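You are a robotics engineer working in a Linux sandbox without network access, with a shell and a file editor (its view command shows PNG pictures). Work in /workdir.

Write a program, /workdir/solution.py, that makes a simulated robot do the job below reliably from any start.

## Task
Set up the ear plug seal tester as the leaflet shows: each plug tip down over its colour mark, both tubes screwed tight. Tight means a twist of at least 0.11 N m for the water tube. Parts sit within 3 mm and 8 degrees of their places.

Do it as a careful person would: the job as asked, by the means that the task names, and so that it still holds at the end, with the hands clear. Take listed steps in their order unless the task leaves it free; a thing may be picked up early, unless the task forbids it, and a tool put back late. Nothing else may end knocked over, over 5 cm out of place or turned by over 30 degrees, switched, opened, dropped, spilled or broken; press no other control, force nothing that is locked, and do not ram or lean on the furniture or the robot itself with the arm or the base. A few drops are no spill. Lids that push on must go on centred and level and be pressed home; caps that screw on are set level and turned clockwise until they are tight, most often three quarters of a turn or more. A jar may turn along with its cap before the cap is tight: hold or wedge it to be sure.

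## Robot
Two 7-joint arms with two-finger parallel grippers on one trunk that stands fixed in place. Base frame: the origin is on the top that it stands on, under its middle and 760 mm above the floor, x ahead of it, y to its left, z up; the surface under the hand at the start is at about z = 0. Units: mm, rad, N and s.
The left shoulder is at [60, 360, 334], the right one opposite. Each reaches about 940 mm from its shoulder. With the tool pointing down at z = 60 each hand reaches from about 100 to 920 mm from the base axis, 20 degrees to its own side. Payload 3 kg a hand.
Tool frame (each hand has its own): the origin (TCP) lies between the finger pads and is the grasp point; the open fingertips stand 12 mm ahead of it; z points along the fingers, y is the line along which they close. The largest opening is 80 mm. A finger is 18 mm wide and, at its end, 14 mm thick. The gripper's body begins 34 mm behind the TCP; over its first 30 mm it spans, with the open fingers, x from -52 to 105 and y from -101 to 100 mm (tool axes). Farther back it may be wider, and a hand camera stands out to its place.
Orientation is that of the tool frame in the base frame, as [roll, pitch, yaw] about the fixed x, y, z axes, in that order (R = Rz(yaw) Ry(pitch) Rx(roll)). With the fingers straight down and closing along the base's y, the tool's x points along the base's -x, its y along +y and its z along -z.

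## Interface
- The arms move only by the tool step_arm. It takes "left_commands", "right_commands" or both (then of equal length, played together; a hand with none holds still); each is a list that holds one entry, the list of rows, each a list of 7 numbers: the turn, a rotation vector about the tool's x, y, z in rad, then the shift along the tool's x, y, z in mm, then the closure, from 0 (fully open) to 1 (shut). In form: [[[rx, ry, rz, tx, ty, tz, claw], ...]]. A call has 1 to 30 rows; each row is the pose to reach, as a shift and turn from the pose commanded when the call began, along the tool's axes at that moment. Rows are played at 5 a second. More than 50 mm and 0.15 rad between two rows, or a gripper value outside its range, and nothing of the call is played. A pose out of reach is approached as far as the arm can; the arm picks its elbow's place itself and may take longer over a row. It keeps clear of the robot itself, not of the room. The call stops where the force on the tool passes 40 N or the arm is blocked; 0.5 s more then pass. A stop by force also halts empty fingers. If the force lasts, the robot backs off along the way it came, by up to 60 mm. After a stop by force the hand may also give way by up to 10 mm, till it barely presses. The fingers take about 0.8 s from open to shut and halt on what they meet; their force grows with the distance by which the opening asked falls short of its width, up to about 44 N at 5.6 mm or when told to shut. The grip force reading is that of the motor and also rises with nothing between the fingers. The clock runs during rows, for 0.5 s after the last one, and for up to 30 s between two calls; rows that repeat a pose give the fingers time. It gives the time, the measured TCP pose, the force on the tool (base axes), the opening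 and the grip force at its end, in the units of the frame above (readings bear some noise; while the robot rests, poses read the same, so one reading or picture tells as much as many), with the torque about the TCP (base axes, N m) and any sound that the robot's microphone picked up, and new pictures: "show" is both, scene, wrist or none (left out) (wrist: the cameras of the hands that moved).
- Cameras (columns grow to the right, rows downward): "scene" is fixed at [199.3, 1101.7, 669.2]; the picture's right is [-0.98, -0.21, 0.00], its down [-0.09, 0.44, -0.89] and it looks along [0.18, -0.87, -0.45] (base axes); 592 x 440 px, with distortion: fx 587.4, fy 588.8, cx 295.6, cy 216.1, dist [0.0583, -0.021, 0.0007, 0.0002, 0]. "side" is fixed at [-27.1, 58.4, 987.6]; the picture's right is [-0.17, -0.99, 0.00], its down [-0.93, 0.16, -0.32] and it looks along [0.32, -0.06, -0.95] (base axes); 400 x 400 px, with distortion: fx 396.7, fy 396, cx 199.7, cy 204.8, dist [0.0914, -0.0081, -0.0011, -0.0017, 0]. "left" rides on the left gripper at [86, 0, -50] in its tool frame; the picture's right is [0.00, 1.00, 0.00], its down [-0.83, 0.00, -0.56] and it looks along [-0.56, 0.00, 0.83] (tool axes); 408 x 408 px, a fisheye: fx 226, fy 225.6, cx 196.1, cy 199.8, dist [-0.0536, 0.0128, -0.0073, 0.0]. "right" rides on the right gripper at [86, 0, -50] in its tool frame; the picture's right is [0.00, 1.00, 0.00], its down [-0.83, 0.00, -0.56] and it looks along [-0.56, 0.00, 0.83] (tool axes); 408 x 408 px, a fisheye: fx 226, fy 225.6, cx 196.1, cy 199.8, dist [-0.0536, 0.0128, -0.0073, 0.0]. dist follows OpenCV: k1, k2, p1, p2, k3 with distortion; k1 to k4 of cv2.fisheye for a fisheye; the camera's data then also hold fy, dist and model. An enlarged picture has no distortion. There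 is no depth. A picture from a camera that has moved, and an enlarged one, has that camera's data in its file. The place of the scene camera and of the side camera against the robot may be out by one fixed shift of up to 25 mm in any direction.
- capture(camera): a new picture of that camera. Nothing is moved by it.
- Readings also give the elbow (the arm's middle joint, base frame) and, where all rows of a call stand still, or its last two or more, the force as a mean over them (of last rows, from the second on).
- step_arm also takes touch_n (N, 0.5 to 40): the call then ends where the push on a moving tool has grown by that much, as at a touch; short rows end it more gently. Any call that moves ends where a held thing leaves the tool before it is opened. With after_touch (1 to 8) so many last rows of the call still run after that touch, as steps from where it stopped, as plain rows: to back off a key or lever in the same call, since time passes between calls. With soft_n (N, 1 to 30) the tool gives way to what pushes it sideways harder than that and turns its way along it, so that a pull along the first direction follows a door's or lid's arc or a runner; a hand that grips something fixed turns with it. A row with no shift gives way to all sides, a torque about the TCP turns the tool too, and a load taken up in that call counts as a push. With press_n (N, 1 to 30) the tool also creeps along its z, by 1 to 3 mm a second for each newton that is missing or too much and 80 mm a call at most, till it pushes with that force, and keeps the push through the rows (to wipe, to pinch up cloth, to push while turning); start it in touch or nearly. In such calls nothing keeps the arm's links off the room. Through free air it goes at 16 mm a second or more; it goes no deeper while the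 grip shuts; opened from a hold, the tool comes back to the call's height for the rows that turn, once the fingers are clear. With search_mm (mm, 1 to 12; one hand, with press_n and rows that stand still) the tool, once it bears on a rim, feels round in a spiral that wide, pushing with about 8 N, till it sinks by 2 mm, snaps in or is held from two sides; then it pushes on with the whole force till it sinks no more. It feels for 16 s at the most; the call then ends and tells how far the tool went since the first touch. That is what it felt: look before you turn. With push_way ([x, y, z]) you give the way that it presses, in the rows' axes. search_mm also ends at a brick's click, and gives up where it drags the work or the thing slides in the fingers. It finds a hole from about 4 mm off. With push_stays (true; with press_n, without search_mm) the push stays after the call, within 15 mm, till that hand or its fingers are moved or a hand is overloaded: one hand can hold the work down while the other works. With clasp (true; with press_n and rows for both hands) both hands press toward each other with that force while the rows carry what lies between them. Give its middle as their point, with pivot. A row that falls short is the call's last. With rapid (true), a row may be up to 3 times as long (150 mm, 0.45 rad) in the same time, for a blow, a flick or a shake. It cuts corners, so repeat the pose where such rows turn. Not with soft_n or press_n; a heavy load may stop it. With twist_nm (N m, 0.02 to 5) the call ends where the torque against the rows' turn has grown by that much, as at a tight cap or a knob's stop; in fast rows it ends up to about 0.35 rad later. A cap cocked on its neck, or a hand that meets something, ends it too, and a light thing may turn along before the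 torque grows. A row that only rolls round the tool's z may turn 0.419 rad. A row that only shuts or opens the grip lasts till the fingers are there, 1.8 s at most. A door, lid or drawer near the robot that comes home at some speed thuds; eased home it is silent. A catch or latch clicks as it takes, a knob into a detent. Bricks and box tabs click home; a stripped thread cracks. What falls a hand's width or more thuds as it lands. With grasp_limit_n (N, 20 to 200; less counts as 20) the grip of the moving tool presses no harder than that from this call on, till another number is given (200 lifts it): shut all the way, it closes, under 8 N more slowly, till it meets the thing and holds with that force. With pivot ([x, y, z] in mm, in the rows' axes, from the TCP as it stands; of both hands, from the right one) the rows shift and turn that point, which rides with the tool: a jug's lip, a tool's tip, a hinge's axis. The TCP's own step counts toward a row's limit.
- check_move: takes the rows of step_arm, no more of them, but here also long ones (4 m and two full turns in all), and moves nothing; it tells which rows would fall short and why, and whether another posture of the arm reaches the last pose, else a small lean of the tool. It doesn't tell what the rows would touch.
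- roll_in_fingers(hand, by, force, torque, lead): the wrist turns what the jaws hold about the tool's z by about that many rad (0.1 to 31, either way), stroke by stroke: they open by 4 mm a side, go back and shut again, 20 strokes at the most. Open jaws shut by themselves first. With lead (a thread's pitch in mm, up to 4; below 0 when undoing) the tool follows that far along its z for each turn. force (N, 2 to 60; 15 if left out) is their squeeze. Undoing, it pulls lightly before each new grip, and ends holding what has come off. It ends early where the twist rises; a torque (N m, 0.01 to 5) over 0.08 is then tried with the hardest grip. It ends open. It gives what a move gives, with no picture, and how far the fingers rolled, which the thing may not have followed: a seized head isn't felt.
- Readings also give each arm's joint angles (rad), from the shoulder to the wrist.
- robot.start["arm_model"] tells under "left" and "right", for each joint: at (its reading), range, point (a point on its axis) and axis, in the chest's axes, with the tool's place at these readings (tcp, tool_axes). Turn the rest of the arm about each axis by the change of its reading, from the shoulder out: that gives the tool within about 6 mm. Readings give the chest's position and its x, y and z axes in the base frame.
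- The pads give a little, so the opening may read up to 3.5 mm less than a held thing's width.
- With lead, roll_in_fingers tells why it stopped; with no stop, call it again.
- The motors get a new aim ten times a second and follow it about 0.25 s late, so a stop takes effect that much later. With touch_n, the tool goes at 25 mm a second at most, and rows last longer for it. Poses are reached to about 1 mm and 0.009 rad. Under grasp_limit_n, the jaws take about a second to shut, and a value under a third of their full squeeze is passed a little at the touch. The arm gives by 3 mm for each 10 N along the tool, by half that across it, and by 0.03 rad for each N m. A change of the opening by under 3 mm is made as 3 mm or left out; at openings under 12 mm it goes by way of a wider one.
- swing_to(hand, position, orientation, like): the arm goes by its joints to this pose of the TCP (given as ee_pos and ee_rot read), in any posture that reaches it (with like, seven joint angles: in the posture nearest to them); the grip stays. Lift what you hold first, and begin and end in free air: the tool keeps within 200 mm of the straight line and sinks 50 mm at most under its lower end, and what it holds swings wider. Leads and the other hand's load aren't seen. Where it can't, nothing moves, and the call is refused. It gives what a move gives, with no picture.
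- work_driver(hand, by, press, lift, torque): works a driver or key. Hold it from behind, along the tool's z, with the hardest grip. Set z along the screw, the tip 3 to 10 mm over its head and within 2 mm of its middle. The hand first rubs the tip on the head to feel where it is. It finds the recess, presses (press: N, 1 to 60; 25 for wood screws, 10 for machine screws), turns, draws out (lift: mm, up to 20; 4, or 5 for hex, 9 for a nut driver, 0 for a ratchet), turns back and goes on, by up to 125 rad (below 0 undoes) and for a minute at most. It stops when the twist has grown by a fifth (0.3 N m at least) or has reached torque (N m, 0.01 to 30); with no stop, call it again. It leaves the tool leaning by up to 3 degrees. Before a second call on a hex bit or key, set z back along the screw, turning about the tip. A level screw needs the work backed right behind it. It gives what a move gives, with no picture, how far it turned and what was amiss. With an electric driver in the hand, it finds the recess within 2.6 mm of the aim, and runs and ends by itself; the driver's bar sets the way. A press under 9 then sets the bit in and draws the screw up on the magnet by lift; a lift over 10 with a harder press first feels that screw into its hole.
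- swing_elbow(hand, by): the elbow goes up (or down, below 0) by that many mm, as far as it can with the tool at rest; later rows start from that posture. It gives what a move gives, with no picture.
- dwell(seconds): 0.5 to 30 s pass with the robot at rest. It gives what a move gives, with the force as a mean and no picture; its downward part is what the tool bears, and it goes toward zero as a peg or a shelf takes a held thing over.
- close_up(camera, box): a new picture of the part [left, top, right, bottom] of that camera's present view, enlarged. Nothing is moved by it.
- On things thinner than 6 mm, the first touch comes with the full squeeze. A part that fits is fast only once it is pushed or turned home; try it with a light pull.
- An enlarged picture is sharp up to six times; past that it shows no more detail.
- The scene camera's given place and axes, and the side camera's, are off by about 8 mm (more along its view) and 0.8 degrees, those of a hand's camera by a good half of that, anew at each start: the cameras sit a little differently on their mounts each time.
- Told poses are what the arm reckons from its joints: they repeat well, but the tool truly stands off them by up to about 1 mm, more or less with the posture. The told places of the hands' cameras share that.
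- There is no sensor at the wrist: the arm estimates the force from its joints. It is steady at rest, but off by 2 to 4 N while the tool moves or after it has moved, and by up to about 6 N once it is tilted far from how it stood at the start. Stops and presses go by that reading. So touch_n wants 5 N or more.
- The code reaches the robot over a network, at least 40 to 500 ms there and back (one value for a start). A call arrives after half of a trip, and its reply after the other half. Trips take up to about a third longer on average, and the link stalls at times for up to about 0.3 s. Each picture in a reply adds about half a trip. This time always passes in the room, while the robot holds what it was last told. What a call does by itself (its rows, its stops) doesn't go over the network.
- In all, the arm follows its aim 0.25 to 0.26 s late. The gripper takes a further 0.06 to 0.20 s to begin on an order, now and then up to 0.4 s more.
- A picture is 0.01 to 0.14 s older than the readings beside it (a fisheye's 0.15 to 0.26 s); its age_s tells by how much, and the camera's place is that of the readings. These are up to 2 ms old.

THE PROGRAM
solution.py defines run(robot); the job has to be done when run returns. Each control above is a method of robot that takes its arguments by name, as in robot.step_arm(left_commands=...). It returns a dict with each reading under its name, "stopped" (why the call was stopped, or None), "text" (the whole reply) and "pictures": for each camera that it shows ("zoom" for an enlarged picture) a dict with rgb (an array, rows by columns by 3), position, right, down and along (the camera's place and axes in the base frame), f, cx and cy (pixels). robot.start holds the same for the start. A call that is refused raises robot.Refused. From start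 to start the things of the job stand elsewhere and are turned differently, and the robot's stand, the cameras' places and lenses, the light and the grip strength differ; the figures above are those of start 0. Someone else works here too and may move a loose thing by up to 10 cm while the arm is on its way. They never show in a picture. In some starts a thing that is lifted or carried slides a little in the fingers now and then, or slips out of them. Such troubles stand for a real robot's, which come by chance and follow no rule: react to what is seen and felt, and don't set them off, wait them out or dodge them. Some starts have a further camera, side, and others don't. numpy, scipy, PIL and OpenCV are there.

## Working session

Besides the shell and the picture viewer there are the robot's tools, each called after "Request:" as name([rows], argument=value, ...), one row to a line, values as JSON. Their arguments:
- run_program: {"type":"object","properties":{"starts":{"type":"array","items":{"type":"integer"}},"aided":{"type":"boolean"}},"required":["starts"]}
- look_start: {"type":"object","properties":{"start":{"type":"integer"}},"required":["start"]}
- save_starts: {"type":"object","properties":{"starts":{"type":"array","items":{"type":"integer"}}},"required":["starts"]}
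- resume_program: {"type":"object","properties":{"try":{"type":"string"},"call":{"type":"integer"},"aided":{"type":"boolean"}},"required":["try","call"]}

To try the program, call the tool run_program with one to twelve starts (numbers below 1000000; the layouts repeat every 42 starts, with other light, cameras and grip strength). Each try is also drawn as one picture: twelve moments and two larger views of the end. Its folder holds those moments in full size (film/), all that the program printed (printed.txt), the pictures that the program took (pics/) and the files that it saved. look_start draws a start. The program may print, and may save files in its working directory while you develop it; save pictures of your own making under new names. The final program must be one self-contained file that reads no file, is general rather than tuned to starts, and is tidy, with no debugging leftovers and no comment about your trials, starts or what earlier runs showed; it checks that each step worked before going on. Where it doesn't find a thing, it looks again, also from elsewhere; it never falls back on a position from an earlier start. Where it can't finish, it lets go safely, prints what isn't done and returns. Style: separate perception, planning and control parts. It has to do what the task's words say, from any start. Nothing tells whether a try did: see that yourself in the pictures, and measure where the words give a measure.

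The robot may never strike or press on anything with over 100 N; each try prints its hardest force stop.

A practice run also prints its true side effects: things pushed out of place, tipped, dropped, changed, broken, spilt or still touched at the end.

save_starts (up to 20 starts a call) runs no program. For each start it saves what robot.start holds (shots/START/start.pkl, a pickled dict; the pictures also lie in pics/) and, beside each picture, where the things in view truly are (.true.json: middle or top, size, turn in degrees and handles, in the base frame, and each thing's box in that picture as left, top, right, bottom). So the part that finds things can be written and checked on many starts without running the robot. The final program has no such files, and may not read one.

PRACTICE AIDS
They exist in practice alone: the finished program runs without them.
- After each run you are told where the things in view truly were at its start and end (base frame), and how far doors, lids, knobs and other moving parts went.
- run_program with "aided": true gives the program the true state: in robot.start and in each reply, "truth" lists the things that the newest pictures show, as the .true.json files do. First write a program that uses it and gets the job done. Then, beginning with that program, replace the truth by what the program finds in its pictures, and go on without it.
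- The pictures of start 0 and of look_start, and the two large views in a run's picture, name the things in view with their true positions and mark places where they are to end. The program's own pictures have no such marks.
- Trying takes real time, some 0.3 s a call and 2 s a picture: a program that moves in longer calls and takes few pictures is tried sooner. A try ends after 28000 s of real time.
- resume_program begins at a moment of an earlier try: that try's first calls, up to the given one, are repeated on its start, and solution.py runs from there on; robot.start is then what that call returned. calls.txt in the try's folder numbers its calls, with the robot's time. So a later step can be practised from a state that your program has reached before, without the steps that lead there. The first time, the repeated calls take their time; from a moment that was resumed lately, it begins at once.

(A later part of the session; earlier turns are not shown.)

Request:
run_program(starts=[861462,355741,497620,954414,901539,733666,44112,645007,346935,897346,75575,220056], aided=true)

```text
start 861462: the program ran to its end; ended at 820 s after 476 calls; force stops 0; side effects: none; picture: runs/023_start861462/film.png
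truly, at the start (base frame, mm): tester deck middle [411.0, 256.0, 25.0], turned -85.0 degrees; drip cup middle [222.0, 238.0, 29.0], turned 132.0 degrees; model ear canal middle [387.0, -3.0, 24.0], turned -91.0 degrees; test ear plug middle [212.0, -250.0, 24.0], turned -77.0 degrees; drip cup middle [190.0, 161.0, 25.0], turned -34.0 degrees; model ear canal middle [209.0, -32.0, 24.0], turned -153.0 degrees; test ear plug middle [193.0, -190.0, 15.0], turned 38.0 degrees; water tube middle [517.0, -143.0, 18.0], turned 82.0 degrees; water tube middle [369.0, -332.0, 46.0], turned -9.0 degrees; tester leaflet middle [560.0, 135.0, 133.0], turned -90.0 degrees; ear plug case lid middle [653.0, -137.0, 28.0], turned to 26.0 degrees (shut 0.0, open 170.0); ear plug case middle [655.0, -136.0, 8.0], turned -73.0 degrees; right mouse button middle [448.0, -404.0, 25.0], slid to -0.0 (shut 0.0, open 1.0); usb plug middle [540.0, -426.0, 47.0], turned -154.0 degrees; computer mouse middle [474.0, -401.0, 17.0], turned -141.0 degrees; laptop power plug middle [463.0, -468.0, 78.0], turned -154.0 degrees
truly, at the end (base frame, mm): tester deck middle [297.0, 0.0, 77.0], turned -90.0 degrees; drip cup middle [297.0, 34.0, 38.0], turned -107.0 degrees; model ear canal middle [297.0, -34.0, 82.0], turned -149.0 degrees; test ear plug middle [297.0, 34.0, 95.0], turned -56.0 degrees; drip cup middle [297.0, -34.0, 38.0], turned 178.0 degrees; model ear canal middle [297.0, 34.0, 82.0], turned -109.0 degrees; test ear plug middle [297.0, -34.0, 95.0], turned 66.0 degrees; water tube middle [297.0, -34.0, 114.0], turned -106.0 degrees; water tube middle [297.0, 34.0, 114.0], turned -10.0 degrees; camera swivel arm middle [306.0, -585.0, 383.0], turned to -0.0 degrees (shut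 -90.0, open 90.0); camera head middle [303.0, -596.0, 386.0], turned to -0.0 degrees (shut -45.0, open 45.0); pocket camera middle [300.0, -601.0, 334.0], turned -112.0 degrees; mobile phone middle [253.0, -655.0, 324.0], turned -112.0 degrees; table tripod middle [301.0, -578.0, 182.0], turned -90.0 degrees
truly, parts that move: ear plug case lid turns from 0 (shut) to 170 (open) degrees: 26 at the start, 26 to 26 on the way, 26 at the end; right mouse button slides from 0 (shut) to 1 (open) mm: -0 at the start, -0 to -0 on the way, -0 at the end; left mouse button slides from 0 (shut) to 1 (open) mm: -0 at the start, -0 to -0 on the way, -0 at the end; laptop power button slides from 0 (shut) to 1 (open) mm: -0 at the start, -0 to -0 on the way, -0 at the end; slash key slides from 0 (shut) to 1 (open) mm: -0 at the start, -0 to -0 on the way, -0 at the end; camera swivel arm turns from -90 (shut) to 90 (open) degrees: -0 at the start, -0 to -0 on the way, -0 at the end; camera head turns from -45 (shut) to 45 (open) degrees: -0 at the start, -0 to -0 on the way, -0 at the end
The water tube bears a twist of 0.36 N m.
The water tube bears a twist of 0.58 N m.
The tester is set up.
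t 820 wall 1293 pics 116

start 355741: the program ran to its end; ended at 1090 s after 643 calls; force stops 0; side effects: none; picture: runs/023_start355741/film.png
truly, at the start (base frame, mm): tester deck middle [381.0, 230.0, 27.0], turned -90.0 degrees; drip cup middle [302.0, 329.0, 29.0], turned -4.0 degrees; model ear canal middle [499.0, -135.0, 15.0], turned 57.0 degrees; test ear plug middle [200.0, -217.0, 15.0], turned 132.0 degrees; drip cup middle [240.0, 287.0, 29.0], turned 158.0 degrees; model ear canal middle [394.0, -249.0, 24.0], turned 60.0 degrees; test ear plug middle [377.0, -342.0, 24.0], turned -10.0 degrees; water tube middle [332.0, -146.0, 46.0], turned 6.0 degrees; water tube middle [308.0, -297.0, 46.0], turned 110.0 degrees; laptop power plug middle [463.0, -468.0, 78.0], turned -154.0 degrees; right mouse button middle [448.0, -404.0, 25.0], slid to -0.0 (shut 0.0, open 1.0); usb plug middle [540.0, -426.0, 47.0], turned -154.0 degrees; camera cable middle [414.0, -531.0, 132.0]; mouse wheel middle [455.0, -416.0, 24.0], turned to -0.0 degrees (shut 0.0, open 360.0); left mouse button middle [466.0, -426.0, 25.0], slid to -0.0 (shut 0.0, open 1.0); computer mouse middle [474.0, -401.0, 17.0], turned -141.0 degrees
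truly, at the end (base frame, mm): tester deck middle [297.0, 0.0, 77.0], turned -91.0 degrees; drip cup middle [297.0, -34.0, 38.0], turned 31.0 degrees; model ear canal middle [297.0, 34.0, 82.0], turned 98.0 degrees; test ear plug middle [297.0, 34.0, 95.0], turned -154.0 degrees; drip cup middle [297.0, 34.0, 38.0], turned 158.0 degrees; model ear canal middle [297.0, -34.0, 82.0], turned 22.0 degrees; test ear plug middle [297.0, -34.0, 95.0], turned -5.0 degrees; water tube middle [297.0, -34.0, 114.0], turned -10.0 degrees; water tube middle [297.0, 34.0, 114.0], turned 95.0 degrees; camera swivel arm middle [306.0, -585.0, 383.0], turned to -0.0 degrees (shut -90.0, open 90.0); camera head middle [303.0, -596.0, 386.0], turned to -0.0 degrees (shut -45.0, open 45.0); pocket camera middle [300.0, -601.0, 334.0], turned -112.0 degrees; mobile phone middle [253.0, -655.0, 324.0], turned -112.0 degrees; table tripod middle [301.0, -578.0, 182.0], turned -90.0 degrees
truly, parts that move: right mouse button slides from 0 (shut) to 1 (open) mm: -0 at the start, -0 to -0 on the way, -0 at the end; mouse wheel turns from 0 (shut) to 360 (open) degrees: -0 at the start, -0 to -0 on the way, -0 at the end; left mouse button slides from 0 (shut) to 1 (open) mm: -0 at the start, -0 to -0 on the way, -0 at the end; camera swivel arm turns from -90 (shut) to 90 (open) degrees: -0 at the start, -0 to -0 on the way, -0 at the end; camera head turns from -45 (shut) to 45 (open) degrees: -0 at the start, -0 to -0 on the way, -0 at the end; laptop power button slides from 0 (shut) to 1 (open) mm: -0 at the start, -0 to -0 on the way, -0 at the end; ear plug case lid turns from 0 (shut) to 170 (open) degrees: 26 at the start, 26 to 26 on the way, 26 at the end; slash key slides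 from 0 (shut) to 1 (open) mm: -0 at the start, -0 to -0 on the way, -0 at the end
Setback: the drip cup is no longer where it was.
Setback: the drip cup slipped out of the fingers.
Setback: the drip cup is no longer where it was.
The water tube bears a twist of 0.33 N m.
The water tube bears a twist of 0.34 N m.
The tester is set up.
t 1089 wall 1657 pics 276

start 497620: the program ran to its end; ended at 814 s after 533 calls; force stops 0; side effects: none; picture: runs/023_start497620/film.png
truly, at the start (base frame, mm): tester deck middle [196.0, 122.0, 17.0], turned -93.0 degrees; drip cup middle [302.0, 238.0, 29.0], turned 0.0 degrees; model ear canal middle [493.0, -155.0, 15.0], turned 33.0 degrees; test ear plug middle [365.0, -240.0, 24.0], turned 73.0 degrees; drip cup middle [319.0, 297.0, 29.0], turned -115.0 degrees; model ear canal middle [295.0, -280.0, 24.0], turned 143.0 degrees; test ear plug middle [297.0, -355.0, 15.0], turned 39.0 degrees; water tube middle [420.0, -146.0, 46.0], turned 90.0 degrees; water tube middle [358.0, -339.0, 46.0], turned -37.0 degrees; tester leaflet middle [560.0, 135.0, 133.0], turned -90.0 degrees; laptop power plug middle [463.0, -468.0, 78.0], turned -154.0 degrees; camera cable middle [414.0, -531.0, 132.0]; right mouse button middle [448.0, -404.0, 25.0], slid to -0.0 (shut 0.0, open 1.0); mouse wheel middle [455.0, -416.0, 24.0], turned to -0.0 degrees (shut 0.0, open 360.0); left mouse button middle [466.0, -426.0, 25.0], slid to -0.0 (shut 0.0, open 1.0); usb plug middle [540.0, -426.0, 47.0], turned -154.0 degrees
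truly, at the end (base frame, mm): tester deck middle [297.0, 0.0, 77.0], turned 89.0 degrees; drip cup middle [297.0, -35.0, 38.0], turned 121.0 degrees; model ear canal middle [298.0, 34.0, 82.0], turned 138.0 degrees; test ear plug middle [298.0, 34.0, 95.0], turned 135.0 degrees; drip cup middle [297.0, 34.0, 38.0], turned 5.0 degrees; model ear canal middle [297.0, -34.0, 82.0], turned 128.0 degrees; test ear plug middle [297.0, -35.0, 95.0], turned 1.0 degrees; water tube middle [297.0, -34.0, 114.0], turned 14.0 degrees; water tube middle [298.0, 34.0, 114.0], turned -38.0 degrees; camera swivel arm middle [306.0, -585.0, 383.0], turned to -0.0 degrees (shut -90.0, open 90.0); camera head middle [303.0, -595.0, 386.0], turned to -0.0 degrees (shut -45.0, open 45.0); pocket camera middle [300.0, -601.0, 334.0], turned -112.0 degrees; mobile phone middle [253.0, -654.0, 324.0], turned -112.0 degrees; table tripod middle [301.0, -577.0, 182.0], turned -90.0 degrees
truly, parts that move: right mouse button slides from 0 (shut) to 1 (open) mm: -0 at the start, -0 to -0 on the way, -0 at the end; mouse wheel turns from 0 (shut) to 360 (open) degrees: -0 at the start, -0 to -0 on the way, -0 at the end; left mouse button slides from 0 (shut) to 1 (open) mm: -0 at the start, -0 to -0 on the way, -0 at the end; camera swivel arm turns from -90 (shut) to 90 (open) degrees: -0 at the start, -0 to -0 on the way, -0 at the end; camera head turns from -45 (shut) to 45 (open) degrees: -0 at the start, -0 to -0 on the way, -0 at the end; laptop power button slides from 0 (shut) to 1 (open) mm: -0 at the start, -0 to -0 on the way, -0 at the end; ear plug case lid turns from 0 (shut) to 170 (open) degrees: 26 at the start, 26 to 26 on the way, 26 at the end
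Setback: the drip cup slipped out of the fingers.
Setback: the drip cup is no longer where it was.
The water tube bears a twist of 0.23 N m.
The water tube bears a twist of 0.86 N m.
The tester is set up.
t 814 wall 1359 pics 181

start 954414: the program ran to its end; ended at 768 s after 442 calls; force stops 0; side effects: none; picture: runs/023_start954414/film.png
truly, at the start (base frame, mm): tester deck middle [381.0, 230.0, 27.0], turned -90.0 degrees; drip cup middle [263.0, 299.0, 29.0], turned 165.0 degrees; model ear canal middle [472.0, -129.0, 11.0], turned -88.0 degrees; test ear plug middle [209.0, -241.0, 24.0], turned -26.0 degrees; drip cup middle [318.0, 267.0, 29.0], turned -5.0 degrees; model ear canal middle [347.0, -300.0, 24.0], turned 135.0 degrees; test ear plug middle [257.0, -123.0, 24.0], turned 98.0 degrees; water tube middle [397.0, -133.0, 46.0], turned -127.0 degrees; water tube middle [227.0, -314.0, 46.0], turned 113.0 degrees; tester leaflet middle [560.0, 135.0, 133.0], turned -90.0 degrees; ear plug case lid middle [653.0, -137.0, 28.0], turned to 26.0 degrees (shut 0.0, open 170.0); right mouse button middle [448.0, -404.0, 25.0], slid to -0.0 (shut 0.0, open 1.0); laptop power plug middle [463.0, -468.0, 78.0], turned -154.0 degrees; usb plug middle [540.0, -426.0, 47.0], turned -154.0 degrees; computer mouse middle [474.0, -401.0, 17.0], turned -141.0 degrees; three-flange ear plug middle [687.0, -71.0, 6.0], turned -67.0 degrees
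truly, at the end (base frame, mm): tester deck middle [297.0, 0.0, 77.0], turned -90.0 degrees; drip cup middle [297.0, -34.0, 38.0], turned 0.0 degrees; model ear canal middle [297.0, -34.0, 82.0], turned 128.0 degrees; test ear plug middle [298.0, 34.0, 95.0], turned -62.0 degrees; drip cup middle [298.0, 35.0, 38.0], turned -80.0 degrees; model ear canal middle [298.0, 34.0, 82.0], turned 104.0 degrees; test ear plug middle [297.0, -33.0, 95.0], turned 11.0 degrees; water tube middle [297.0, -34.0, 114.0], turned -98.0 degrees; water tube middle [297.0, 34.0, 114.0], turned 112.0 degrees; camera swivel arm middle [306.0, -585.0, 383.0], turned to -0.0 degrees (shut -90.0, open 90.0); camera head middle [303.0, -595.0, 386.0], turned to -0.0 degrees (shut -45.0, open 45.0); pocket camera middle [300.0, -601.0, 334.0], turned -112.0 degrees; mobile phone middle [253.0, -654.0, 324.0], turned -112.0 degrees; table tripod middle [301.0, -577.0, 182.0], turned -90.0 degrees
truly, parts that move: ear plug case lid turns from 0 (shut) to 170 (open) degrees: 26 at the start, 26 to 26 on the way, 26 at the end; right mouse button slides from 0 (shut) to 1 (open) mm: -0 at the start, -0 to -0 on the way, -0 at the end; left mouse button slides from 0 (shut) to 1 (open) mm: -0 at the start, -0 to -0 on the way, -0 at the end; camera swivel arm turns from -90 (shut) to 90 (open) degrees: -0 at the start, -0 to -0 on the way, -0 at the end; camera head turns from -45 (shut) to 45 (open) degrees: -0 at the start, -0 to -0 on the way, -0 at the end; laptop power button slides from 0 (shut) to 1 (open) mm: -0 at the start, -0 to -0 on the way, -0 at the end; slash key slides from 0 (shut) to 1 (open) mm: -0 at the start, -0 to -0 on the way, -0 at the end
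The water tube bears a twist of 0.34 N m.
The water tube bears a twist of 0.62 N m.
The tester is set up.
t 768 wall 1241 pics 115

start 901539: the program ran to its end; ended at 1100 s after 568 calls; force stops 0; side effects: none; picture: runs/023_start901539/film.png
truly, at the start (base frame, mm): tester deck middle [323.0, 363.0, 17.0], turned 6.0 degrees; drip cup middle [292.0, 243.0, 29.0], turned -47.0 degrees; model ear canal middle [423.0, 122.0, 24.0], turned -91.0 degrees; test ear plug middle [195.0, -76.0, 15.0], turned 135.0 degrees; drip cup middle [192.0, 149.0, 25.0], turned 32.0 degrees; model ear canal middle [333.0, -279.0, 24.0], turned -119.0 degrees; test ear plug middle [216.0, -233.0, 15.0], turned -136.0 degrees; water tube middle [440.0, -186.0, 46.0], turned 25.0 degrees; water tube middle [516.0, -276.0, 18.0], turned -107.0 degrees; tester leaflet middle [560.0, 135.0, 133.0], turned -90.0 degrees; ear plug case lid middle [653.0, -137.0, 28.0], turned to 26.0 degrees (shut 0.0, open 170.0); ear plug case middle [655.0, -136.0, 8.0], turned -73.0 degrees; usb plug middle [540.0, -426.0, 47.0], turned -154.0 degrees; right mouse button middle [448.0, -404.0, 25.0], slid to -0.0 (shut 0.0, open 1.0); computer mouse middle [474.0, -401.0, 17.0], turned -141.0 degrees; laptop power plug middle [463.0, -468.0, 78.0], turned -154.0 degrees
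truly, at the end (base frame, mm): tester deck middle [297.0, 0.0, 77.0], turned 87.0 degrees; drip cup middle [299.0, 34.0, 38.0], turned 175.0 degrees; model ear canal middle [299.0, 34.0, 82.0], turned -124.0 degrees; test ear plug middle [299.0, 34.0, 95.0], turned 58.0 degrees; drip cup middle [296.0, -34.0, 38.0], turned 12.0 degrees; model ear canal middle [296.0, -34.0, 82.0], turned -46.0 degrees; test ear plug middle [296.0, -34.0, 95.0], turned -53.0 degrees; water tube middle [299.0, 34.0, 114.0], turned 8.0 degrees; water tube middle [296.0, -34.0, 114.0], turned 161.0 degrees; camera swivel arm middle [306.0, -585.0, 383.0], turned to -0.0 degrees (shut -90.0, open 90.0); camera head middle [303.0, -596.0, 386.0], turned to -0.0 degrees (shut -45.0, open 45.0); pocket camera middle [300.0, -601.0, 334.0], turned -112.0 degrees; mobile phone middle [253.0, -655.0, 324.0], turned -112.0 degrees; table tripod middle [301.0, -578.0, 182.0], turned -90.0 degrees
truly, parts that move: ear plug case lid turns from 0 (shut) to 170 (open) degrees: 26 at the start, 26 to 26 on the way, 26 at the end; right mouse button slides from 0 (shut) to 1 (open) mm: -0 at the start, -0 to -0 on the way, -0 at the end; mouse wheel turns from 0 (shut) to 360 (open) degrees: -0 at the start, -0 to -0 on the way, -0 at the end; left mouse button slides from 0 (shut) to 1 (open) mm: -0 at the start, -0 to -0 on the way, -0 at the end; camera swivel arm turns from -90 (shut) to 90 (open) degrees: -0 at the start, -0 to -0 on the way, -0 at the end; camera head turns from -45 (shut) to 45 (open) degrees: -0 at the start, -0 to -0 on the way, -0 at the end
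Setback: the black plug has shifted too far in the fingers.
The water tube bears a twist of 0.55 N m.
The water tube bears a twist of 0.61 N m.
The tester is set up.
t 1099 wall 1622 pics 157

start 733666: the program ran to its end; ended at 849 s after 535 calls; force stops 0; side effects: none; picture: runs/023_start733666/film.png
truly, at the start (base frame, mm): tester deck middle [297.0, 349.0, 19.0], turned -178.0 degrees; drip cup middle [187.0, 126.0, 24.0], turned 83.0 degrees; model ear canal middle [393.0, -13.0, 24.0], turned 93.0 degrees; test ear plug middle [423.0, -258.0, 24.0], turned -105.0 degrees; drip cup middle [349.0, 261.0, 29.0], turned -102.0 degrees; model ear canal middle [180.0, -31.0, 11.0], turned 89.0 degrees; test ear plug middle [219.0, -219.0, 24.0], turned 77.0 degrees; water tube middle [409.0, -152.0, 46.0], turned -23.0 degrees; water tube middle [271.0, -340.0, 46.0], turned 123.0 degrees; tester leaflet middle [560.0, 135.0, 133.0], turned -90.0 degrees; ear plug case lid middle [653.0, -137.0, 28.0], turned to 26.0 degrees (shut 0.0, open 170.0); ear plug case middle [655.0, -136.0, 8.0], turned -73.0 degrees; usb plug middle [540.0, -426.0, 47.0], turned -154.0 degrees; right mouse button middle [448.0, -404.0, 25.0], slid to -0.0 (shut 0.0, open 1.0); three-flange ear plug middle [709.0, -181.0, 6.0], turned 68.0 degrees; computer mouse middle [474.0, -401.0, 17.0], turned -141.0 degrees
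truly, at the end (base frame, mm): tester deck middle [297.0, 0.0, 77.0], turned 89.0 degrees; drip cup middle [297.0, -34.0, 38.0], turned -67.0 degrees; model ear canal middle [297.0, 34.0, 82.0], turned 47.0 degrees; test ear plug middle [297.0, 34.0, 95.0], turned -106.0 degrees; drip cup middle [297.0, 34.0, 38.0], turned 69.0 degrees; model ear canal middle [297.0, -34.0, 82.0], turned 37.0 degrees; test ear plug middle [297.0, -34.0, 95.0], turned 92.0 degrees; water tube middle [297.0, 34.0, 114.0], turned -39.0 degrees; water tube middle [297.0, -34.0, 114.0], turned 92.0 degrees; camera swivel arm middle [306.0, -585.0, 383.0], turned to -0.0 degrees (shut -90.0, open 90.0); camera head middle [303.0, -596.0, 386.0], turned to -0.0 degrees (shut -45.0, open 45.0); pocket camera middle [300.0, -601.0, 334.0], turned -112.0 degrees; mobile phone middle [253.0, -655.0, 324.0], turned -112.0 degrees; table tripod middle [301.0, -578.0, 182.0], turned -90.0 degrees
truly, parts that move: ear plug case lid turns from 0 (shut) to 170 (open) degrees: 26 at the start, 26 to 26 on the way, 26 at the end; right mouse button slides from 0 (shut) to 1 (open) mm: -0 at the start, -0 to -0 on the way, -0 at the end; camera head turns from -45 (shut) to 45 (open) degrees: -0 at the start, -0 to -0 on the way, -0 at the end; mouse wheel turns from 0 (shut) to 360 (open) degrees: -0 at the start, -0 to -0 on the way, -0 at the end; left mouse button slides from 0 (shut) to 1 (open) mm: -0 at the start, -0 to -0 on the way, -0 at the end; slash key slides from 0 (shut) to 1 (open) mm: -0 at the start, -0 to -0 on the way, -0 at the end; right key slides from 0 (shut) to 1 (open) mm: -0 at the start, -0 to -0 on the way, -0 at the end; laptop power button slides from 0 (shut) to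 1 (open) mm: -0 at the start, -0 to -0 on the way, -0 at the end
Setback: the drip cup slipped out of the fingers.
The water tube bears a twist of 0.34 N m.
The water tube bears a twist of 0.47 N m.
The tester is set up.
t 849 wall 1396 pics 149

start 44112: the program ran to its end; ended at 840 s after 418 calls; force stops 0; side effects: none; picture: runs/023_start44112/film.png
truly, at the start (base frame, mm): tester deck middle [376.0, 324.0, 23.0], turned 73.0 degrees; drip cup middle [279.0, 203.0, 29.0], turned -165.0 degrees; model ear canal middle [460.0, -173.0, 15.0], turned 42.0 degrees; test ear plug middle [233.0, -164.0, 24.0], turned 66.0 degrees; drip cup middle [290.0, 132.0, 29.0], turned 102.0 degrees; model ear canal middle [385.0, -362.0, 15.0], turned 116.0 degrees; test ear plug middle [297.0, -292.0, 24.0], turned -7.0 degrees; water tube middle [394.0, -156.0, 46.0], turned -132.0 degrees; water tube middle [375.0, -253.0, 46.0], turned -147.0 degrees; tester leaflet middle [560.0, 135.0, 133.0], turned -90.0 degrees; usb plug middle [540.0, -426.0, 47.0], turned -154.0 degrees; laptop power plug middle [463.0, -468.0, 78.0], turned -154.0 degrees; right mouse button middle [448.0, -404.0, 25.0], slid to -0.0 (shut 0.0, open 1.0); computer mouse middle [474.0, -401.0, 17.0], turned -141.0 degrees; mouse wheel middle [455.0, -416.0, 24.0], turned to -0.0 degrees (shut 0.0, open 360.0); left mouse button middle [466.0, -426.0, 25.0], slid to -0.0 (shut 0.0, open 1.0)
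truly, at the end (base frame, mm): tester deck middle [297.0, 0.0, 77.0], turned -90.0 degrees; drip cup middle [297.0, -35.0, 38.0], turned -60.0 degrees; model ear canal middle [298.0, 34.0, 82.0], turned 161.0 degrees; test ear plug middle [298.0, 34.0, 95.0], turned 51.0 degrees; drip cup middle [298.0, 34.0, 38.0], turned -17.0 degrees; model ear canal middle [297.0, -34.0, 82.0], turned -156.0 degrees; test ear plug middle [297.0, -34.0, 95.0], turned -26.0 degrees; water tube middle [297.0, 34.0, 114.0], turned -133.0 degrees; water tube middle [297.0, -34.0, 114.0], turned 168.0 degrees; camera swivel arm middle [306.0, -585.0, 383.0], turned to -0.0 degrees (shut -90.0, open 90.0); camera head middle [303.0, -596.0, 386.0], turned to -0.0 degrees (shut -45.0, open 45.0); pocket camera middle [300.0, -601.0, 334.0], turned -112.0 degrees; mobile phone middle [253.0, -655.0, 324.0], turned -112.0 degrees; table tripod middle [301.0, -578.0, 182.0], turned -90.0 degrees
truly, parts that move: right mouse button slides from 0 (shut) to 1 (open) mm: -0 at the start, -0 to -0 on the way, -0 at the end; mouse wheel turns from 0 (shut) to 360 (open) degrees: -0 at the start, -0 to -0 on the way, -0 at the end; left mouse button slides from 0 (shut) to 1 (open) mm: -0 at the start, -0 to -0 on the way, -0 at the end; right key slides from 0 (shut) to 1 (open) mm: -0 at the start, -0 to -0 on the way, -0 at the end; slash key slides from 0 (shut) to 1 (open) mm: -0 at the start, -0 to -0 on the way, -0 at the end; ear plug case lid turns from 0 (shut) to 170 (open) degrees: 26 at the start, 26 to 26 on the way, 26 at the end; laptop power button slides from 0 (shut) to 1 (open) mm: -0 at the start, -0 to -0 on the way, -0 at the end; camera swivel arm turns from -90 (shut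) to 90 (open) degrees: -0 at the start, -0 to -0 on the way, -0 at the end
The water tube bears a twist of 0.34 N m.
The water tube bears a twist of 0.34 N m.
The tester is set up.
t 839 wall 1308 pics 107

start 645007: the program ran to its end; ended at 775 s after 529 calls; force stops 0; side effects: none; picture: runs/023_start645007/film.png
truly, at the start (base frame, mm): tester deck middle [331.0, 230.0, 27.0], turned -90.0 degrees; drip cup middle [268.0, 230.0, 29.0], turned 60.0 degrees; model ear canal middle [339.0, -47.0, 24.0], turned 84.0 degrees; test ear plug middle [232.0, -274.0, 24.0], turned 144.0 degrees; drip cup middle [191.0, 196.0, 29.0], turned -54.0 degrees; model ear canal middle [315.0, -240.0, 24.0], turned 47.0 degrees; test ear plug middle [156.0, -136.0, 24.0], turned -41.0 degrees; water tube middle [291.0, -169.0, 46.0], turned -45.0 degrees; water tube middle [287.0, -313.0, 46.0], turned -101.0 degrees; tester leaflet middle [508.0, 138.0, 133.0], turned -90.0 degrees; usb plug middle [490.0, -426.0, 47.0], turned -154.0 degrees; laptop power plug middle [413.0, -468.0, 78.0], turned -154.0 degrees; right key middle [502.0, -481.0, 58.0], slid to -0.0 (shut 0.0, open 1.0); ear plug case lid middle [603.0, -137.0, 28.0], turned to 26.0 degrees (shut 0.0, open 170.0); enter key middle [471.0, -502.0, 71.0], slid to -0.0 (shut 0.0, open 1.0); slash key middle [452.0, -505.0, 78.0], slid to -0.0 (shut 0.0, open 1.0)
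truly, at the end (base frame, mm): tester deck middle [247.0, 0.0, 77.0], turned -91.0 degrees; drip cup middle [248.0, -34.0, 38.0], turned 149.0 degrees; model ear canal middle [246.0, -34.0, 82.0], turned -59.0 degrees; test ear plug middle [248.0, 33.0, 95.0], turned 155.0 degrees; drip cup middle [248.0, 34.0, 38.0], turned -26.0 degrees; model ear canal middle [248.0, 34.0, 82.0], turned 106.0 degrees; test ear plug middle [246.0, -34.0, 95.0], turned 82.0 degrees; water tube middle [247.0, 34.0, 114.0], turned -45.0 degrees; water tube middle [247.0, -34.0, 114.0], turned -72.0 degrees; camera swivel arm middle [256.0, -585.0, 383.0], turned to -0.0 degrees (shut -90.0, open 90.0); camera head middle [253.0, -595.0, 386.0], turned to -0.0 degrees (shut -45.0, open 45.0); pocket camera middle [250.0, -601.0, 334.0], turned -112.0 degrees; small camera plug middle [277.0, -612.0, 299.0], turned -112.0 degrees; mobile phone middle [203.0, -654.0, 324.0], turned -112.0 degrees; table tripod middle [251.0, -577.0, 182.0], turned -90.0 degrees
truly, parts that move: right key slides from 0 (shut) to 1 (open) mm: -0 at the start, -0 to -0 on the way, -0 at the end; ear plug case lid turns from 0 (shut) to 170 (open) degrees: 26 at the start, 26 to 26 on the way, 26 at the end; enter key slides from 0 (shut) to 1 (open) mm: -0 at the start, -0 to -0 on the way, -0 at the end; slash key slides from 0 (shut) to 1 (open) mm: -0 at the start, -0 to -0 on the way, -0 at the end; esc key slides from 0 (shut) to 1 (open) mm: -0 at the start, -0 to -0 on the way, -0 at the end; camera swivel arm turns from -90 (shut) to 90 (open) degrees: -0 at the start, -0 to -0 on the way, -0 at the end; camera head turns from -45 (shut) to 45 (open) degrees: -0 at the start, -0 to -0 on the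 way, -0 at the end; right mouse button slides from 0 (shut) to 1 (open) mm: -0 at the start, -0 to -0 on the way, -0 at the end
Setback: the drip cup slipped out of the fingers.
Setback: the ear canal slipped out of the fingers.
Setback: the ear canal is no longer where it was.
The water tube bears a twist of 0.35 N m.
The water tube bears a twist of 0.26 N m.
The tester is set up.
t 775 wall 1315 pics 182

start 346935: the program ran to its end; ended at 940 s after 507 calls; force stops 0; side effects: none; picture: runs/023_start346935/film.png
truly, at the start (base frame, mm): tester deck middle [347.0, 369.0, 23.0], turned 104.0 degrees; drip cup middle [261.0, 397.0, 29.0], turned 176.0 degrees; model ear canal middle [339.0, -56.0, 24.0], turned -139.0 degrees; test ear plug middle [273.0, -270.0, 24.0], turned 40.0 degrees; drip cup middle [216.0, 296.0, 29.0], turned -42.0 degrees; model ear canal middle [281.0, -229.0, 24.0], turned 12.0 degrees; test ear plug middle [388.0, -207.0, 24.0], turned 125.0 degrees; water tube middle [334.0, 26.0, 46.0], turned 177.0 degrees; water tube middle [176.0, -248.0, 46.0], turned 152.0 degrees; ear plug case lid middle [603.0, -87.0, 28.0], turned to 26.0 degrees (shut 0.0, open 170.0); three-flange ear plug middle [659.0, -131.0, 6.0], turned 68.0 degrees; ear plug case middle [606.0, -86.0, 8.0], turned -73.0 degrees; three-flange ear plug middle [637.0, -21.0, 6.0], turned -67.0 degrees; tester leaflet middle [510.0, 185.0, 133.0], turned -90.0 degrees; ballpoint pen middle [640.0, -331.0, 5.0], turned 3.0 degrees; sheet of notes middle [680.0, -348.0, 0.0], its own corners [[507.0, -315.0, 0.0], [691.0, -524.0, 0.0], [853.0, -381.0, 0.0], [668.0, -172.0, 1.0]], 100% lying open
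truly, at the end (base frame, mm): tester deck middle [247.0, 50.0, 77.0], turned 89.0 degrees; drip cup middle [247.0, 17.0, 38.0], turned -138.0 degrees; model ear canal middle [248.0, 85.0, 82.0], turned -33.0 degrees; test ear plug middle [248.0, 85.0, 95.0], turned 20.0 degrees; drip cup middle [247.0, 85.0, 38.0], turned 62.0 degrees; model ear canal middle [247.0, 16.0, 82.0], turned 11.0 degrees; test ear plug middle [247.0, 16.0, 95.0], turned 125.0 degrees; water tube middle [247.0, 84.0, 114.0], turned 161.0 degrees; water tube middle [247.0, 16.0, 114.0], turned 81.0 degrees; camera swivel arm middle [256.0, -535.0, 383.0], turned to -0.0 degrees (shut -90.0, open 90.0); camera head middle [253.0, -545.0, 386.0], turned to -0.0 degrees (shut -45.0, open 45.0); pocket camera middle [250.0, -551.0, 334.0], turned -112.0 degrees; small camera plug middle [277.0, -562.0, 299.0], turned -112.0 degrees; mobile phone middle [203.0, -604.0, 324.0], turned -112.0 degrees; table tripod middle [251.0, -527.0, 182.0], turned -90.0 degrees
truly, parts that move: ear plug case lid turns from 0 (shut) to 170 (open) degrees: 26 at the start, 26 to 26 on the way, 26 at the end; camera swivel arm turns from -90 (shut) to 90 (open) degrees: -0 at the start, -0 to -0 on the way, -0 at the end; camera head turns from -45 (shut) to 45 (open) degrees: -0 at the start, -0 to -0 on the way, -0 at the end; right mouse button slides from 0 (shut) to 1 (open) mm: -0 at the start, -0 to -0 on the way, -0 at the end; mouse wheel turns from 0 (shut) to 360 (open) degrees: -0 at the start, -0 to -0 on the way, -0 at the end; left mouse button slides from 0 (shut) to 1 (open) mm: -0 at the start, -0 to -0 on the way, -0 at the end; right key slides from 0 (shut) to 1 (open) mm: -0 at the start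, -0 to -0 on the way, -0 at the end
The water tube bears a twist of 0.52 N m.
Setback: the water tube is no longer where it was.
The water tube bears a twist of 0.47 N m.
The tester is set up.
t 940 wall 1404 pics 140

start 897346: the program ran to its end; ended at 749 s after 442 calls; force stops 0; side effects: none; picture: runs/023_start897346/film.png
truly, at the start (base frame, mm): tester deck middle [352.0, 272.0, 25.0], turned -92.0 degrees; drip cup middle [214.0, 345.0, 29.0], turned 18.0 degrees; model ear canal middle [460.0, -172.0, 15.0], turned 164.0 degrees; test ear plug middle [232.0, -160.0, 24.0], turned -28.0 degrees; drip cup middle [244.0, 169.0, 29.0], turned 158.0 degrees; model ear canal middle [331.0, -274.0, 24.0], turned -103.0 degrees; test ear plug middle [216.0, -206.0, 24.0], turned -52.0 degrees; water tube middle [400.0, -114.0, 46.0], turned 147.0 degrees; water tube middle [264.0, -293.0, 46.0], turned 143.0 degrees; tester leaflet middle [560.0, 135.0, 133.0], turned -90.0 degrees; laptop power plug middle [463.0, -468.0, 78.0], turned -154.0 degrees; camera cable middle [414.0, -531.0, 132.0]; usb plug middle [540.0, -426.0, 47.0], turned -154.0 degrees; slash key middle [502.0, -505.0, 78.0], slid to -0.0 (shut 0.0, open 1.0); enter key middle [521.0, -502.0, 71.0], slid to -0.0 (shut 0.0, open 1.0); laptop power button middle [470.0, -524.0, 91.0], slid to -0.0 (shut 0.0, open 1.0)
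truly, at the end (base frame, mm): tester deck middle [297.0, 0.0, 77.0], turned -90.0 degrees; drip cup middle [298.0, -34.0, 38.0], turned -27.0 degrees; model ear canal middle [297.0, 34.0, 82.0], turned -121.0 degrees; test ear plug middle [297.0, 34.0, 95.0], turned -87.0 degrees; drip cup middle [297.0, 34.0, 38.0], turned 22.0 degrees; model ear canal middle [297.0, -34.0, 82.0], turned -43.0 degrees; test ear plug middle [297.0, -34.0, 95.0], turned -11.0 degrees; water tube middle [297.0, 34.0, 114.0], turned 117.0 degrees; water tube middle [297.0, -34.0, 114.0], turned 172.0 degrees; camera swivel arm middle [306.0, -585.0, 383.0], turned to -0.0 degrees (shut -90.0, open 90.0); camera head middle [303.0, -596.0, 386.0], turned to -0.0 degrees (shut -45.0, open 45.0); pocket camera middle [300.0, -601.0, 334.0], turned -112.0 degrees; small camera plug middle [327.0, -612.0, 299.0], turned -112.0 degrees; mobile phone middle [253.0, -655.0, 324.0], turned -112.0 degrees; table tripod middle [301.0, -578.0, 182.0], turned -90.0 degrees
truly, parts that move: slash key slides from 0 (shut) to 1 (open) mm: -0 at the start, -0 to -0 on the way, -0 at the end; enter key slides from 0 (shut) to 1 (open) mm: -0 at the start, -0 to -0 on the way, -0 at the end; laptop power button slides from 0 (shut) to 1 (open) mm: -0 at the start, -0 to -0 on the way, -0 at the end; ear plug case lid turns from 0 (shut) to 170 (open) degrees: 26 at the start, 26 to 26 on the way, 26 at the end; right mouse button slides from 0 (shut) to 1 (open) mm: -0 at the start, -0 to -0 on the way, -0 at the end; mouse wheel turns from 0 (shut) to 360 (open) degrees: -0 at the start, -0 to -0 on the way, -0 at the end; left mouse button slides from 0 (shut) to 1 (open) mm: -0 at the start, -0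 to -0 on the way, -0 at the end; camera swivel arm turns from -90 (shut) to 90 (open) degrees: -0 at the start, -0 to -0 on the way, -0 at the end
The water tube bears a twist of 0.55 N m.
The water tube bears a twist of 0.46 N m.
The tester is set up.
t 749 wall 1241 pics 115

start 75575: the program ran to its end; ended at 721 s after 396 calls; force stops 0; side effects: none; picture: runs/023_start75575/film.png
truly, at the start (base frame, mm): tester deck middle [331.0, 344.0, 19.0], turned 0.0 degrees; drip cup middle [221.0, 182.0, 29.0], turned -167.0 degrees; model ear canal middle [428.0, -33.0, 24.0], turned -101.0 degrees; test ear plug middle [219.0, -282.0, 24.0], turned -19.0 degrees; drip cup middle [213.0, 41.0, 29.0], turned 91.0 degrees; model ear canal middle [191.0, -77.0, 15.0], turned -67.0 degrees; test ear plug middle [211.0, -18.0, 24.0], turned -158.0 degrees; water tube middle [335.0, -134.0, 46.0], turned 27.0 degrees; water tube middle [436.0, -308.0, 46.0], turned -7.0 degrees; tester leaflet middle [560.0, 135.0, 133.0], turned -90.0 degrees; ear plug case lid middle [653.0, -137.0, 28.0], turned to 26.0 degrees (shut 0.0, open 170.0); ear plug case middle [655.0, -136.0, 8.0], turned -73.0 degrees; usb plug middle [540.0, -426.0, 47.0], turned -154.0 degrees; laptop power plug middle [463.0, -468.0, 78.0], turned -154.0 degrees; right mouse button middle [448.0, -404.0, 25.0], slid to -0.0 (shut 0.0, open 1.0); computer mouse middle [474.0, -401.0, 17.0], turned -141.0 degrees
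truly, at the end (base frame, mm): tester deck middle [299.0, 0.0, 77.0], turned -95.0 degrees; drip cup middle [297.0, -33.0, 38.0], turned -141.0 degrees; model ear canal middle [302.0, 34.0, 82.0], turned -138.0 degrees; test ear plug middle [303.0, 34.0, 95.0], turned 19.0 degrees; drip cup middle [302.0, 35.0, 38.0], turned 11.0 degrees; model ear canal middle [296.0, -33.0, 82.0], turned -86.0 degrees; test ear plug middle [296.0, -33.0, 95.0], turned 120.0 degrees; water tube middle [296.0, -34.0, 114.0], turned -9.0 degrees; water tube middle [302.0, 34.0, 114.0], turned 48.0 degrees; camera swivel arm middle [306.0, -585.0, 383.0], turned to -0.0 degrees (shut -90.0, open 90.0); camera head middle [303.0, -596.0, 386.0], turned to -0.0 degrees (shut -45.0, open 45.0); pocket camera middle [300.0, -601.0, 334.0], turned -112.0 degrees; mobile phone middle [253.0, -655.0, 324.0], turned -112.0 degrees; table tripod middle [301.0, -578.0, 182.0], turned -90.0 degrees
truly, parts that move: ear plug case lid turns from 0 (shut) to 170 (open) degrees: 26 at the start, 26 to 26 on the way, 26 at the end; right mouse button slides from 0 (shut) to 1 (open) mm: -0 at the start, -0 to -0 on the way, -0 at the end; left mouse button slides from 0 (shut) to 1 (open) mm: -0 at the start, -0 to -0 on the way, -0 at the end; slash key slides from 0 (shut) to 1 (open) mm: -0 at the start, -0 to -0 on the way, -0 at the end; mouse wheel turns from 0 (shut) to 360 (open) degrees: -0 at the start, -0 to -0 on the way, -0 at the end; right key slides from 0 (shut) to 1 (open) mm: -0 at the start, -0 to -0 on the way, -0 at the end; camera swivel arm turns from -90 (shut) to 90 (open) degrees: -0 at the start, -0 to -0 on the way, -0 at the end; camera head turns from -45 (shut)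 to 45 (open) degrees: -0 at the start, -0 to -0 on the way, -0 at the end
The water tube bears a twist of 0.57 N m.
The water tube bears a twist of 0.29 N m.
The tester is set up.
t 721 wall 1178 pics 108

start 220056: the program ran to its end; ended at 819 s after 555 calls; force stops 0; side effects: none; picture: runs/023_start220056/film.png
truly, at the start (base frame, mm): tester deck middle [373.0, 259.0, 27.0], turned 90.0 degrees; drip cup middle [285.0, 297.0, 29.0], turned 169.0 degrees; model ear canal middle [302.0, -225.0, 24.0], turned -179.0 degrees; test ear plug middle [323.0, -343.0, 24.0], turned -64.0 degrees; drip cup middle [315.0, 367.0, 24.0], turned -1.0 degrees; model ear canal middle [192.0, -220.0, 15.0], turned 158.0 degrees; test ear plug middle [218.0, -5.0, 24.0], turned -152.0 degrees; water tube middle [381.0, -127.0, 46.0], turned 176.0 degrees; water tube middle [240.0, -316.0, 46.0], turned -102.0 degrees; tester leaflet middle [560.0, 135.0, 133.0], turned -90.0 degrees; ear plug case lid middle [653.0, -137.0, 28.0], turned to 26.0 degrees (shut 0.0, open 170.0); ear plug case middle [655.0, -136.0, 8.0], turned -73.0 degrees; three-flange ear plug middle [709.0, -181.0, 6.0], turned 68.0 degrees; three-flange ear plug middle [687.0, -71.0, 6.0], turned -67.0 degrees; usb plug middle [540.0, -426.0, 47.0], turned -154.0 degrees; blue parts board middle [325.0, 0.0, 14.0], turned -90.0 degrees
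truly, at the end (base frame, mm): tester deck middle [297.0, 0.0, 77.0], turned 89.0 degrees; drip cup middle [297.0, 34.0, 38.0], turned -41.0 degrees; model ear canal middle [297.0, -34.0, 82.0], turned -151.0 degrees; test ear plug middle [298.0, 33.0, 95.0], turned -86.0 degrees; drip cup middle [297.0, -34.0, 38.0], turned -36.0 degrees; model ear canal middle [298.0, 34.0, 82.0], turned -127.0 degrees; test ear plug middle [297.0, -34.0, 95.0], turned -179.0 degrees; water tube middle [297.0, -34.0, 114.0], turned -98.0 degrees; water tube middle [297.0, 34.0, 114.0], turned -133.0 degrees; camera swivel arm middle [306.0, -585.0, 383.0], turned to -0.0 degrees (shut -90.0, open 90.0); camera head middle [303.0, -596.0, 386.0], turned to -0.0 degrees (shut -45.0, open 45.0); pocket camera middle [300.0, -601.0, 334.0], turned -112.0 degrees; mobile phone middle [253.0, -655.0, 324.0], turned -112.0 degrees; table tripod middle [301.0, -578.0, 182.0], turned -90.0 degrees
truly, parts that move: ear plug case lid turns from 0 (shut) to 170 (open) degrees: 26 at the start, 26 to 26 on the way, 26 at the end; camera swivel arm turns from -90 (shut) to 90 (open) degrees: -0 at the start, -0 to -0 on the way, -0 at the end; camera head turns from -45 (shut) to 45 (open) degrees: -0 at the start, -0 to -0 on the way, -0 at the end; right mouse button slides from 0 (shut) to 1 (open) mm: -0 at the start, -0 to -0 on the way, -0 at the end; mouse wheel turns from 0 (shut) to 360 (open) degrees: -0 at the start, -0 to -0 on the way, -0 at the end; left mouse button slides from 0 (shut) to 1 (open) mm: -0 at the start, -0 to -0 on the way, -0 at the end; laptop power button slides from 0 (shut) to 1 (open) mm: -0 at the start, -0 to -0 on the way, -0 at the end
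Setback: the drip cup slipped out of the fingers.
The water tube bears a twist of 0.36 N m.
Setback: the water tube is no longer where it was.
The water tube bears a twist of 0.18 N m.
The tester is set up.
t 819 wall 1367 pics 168
```

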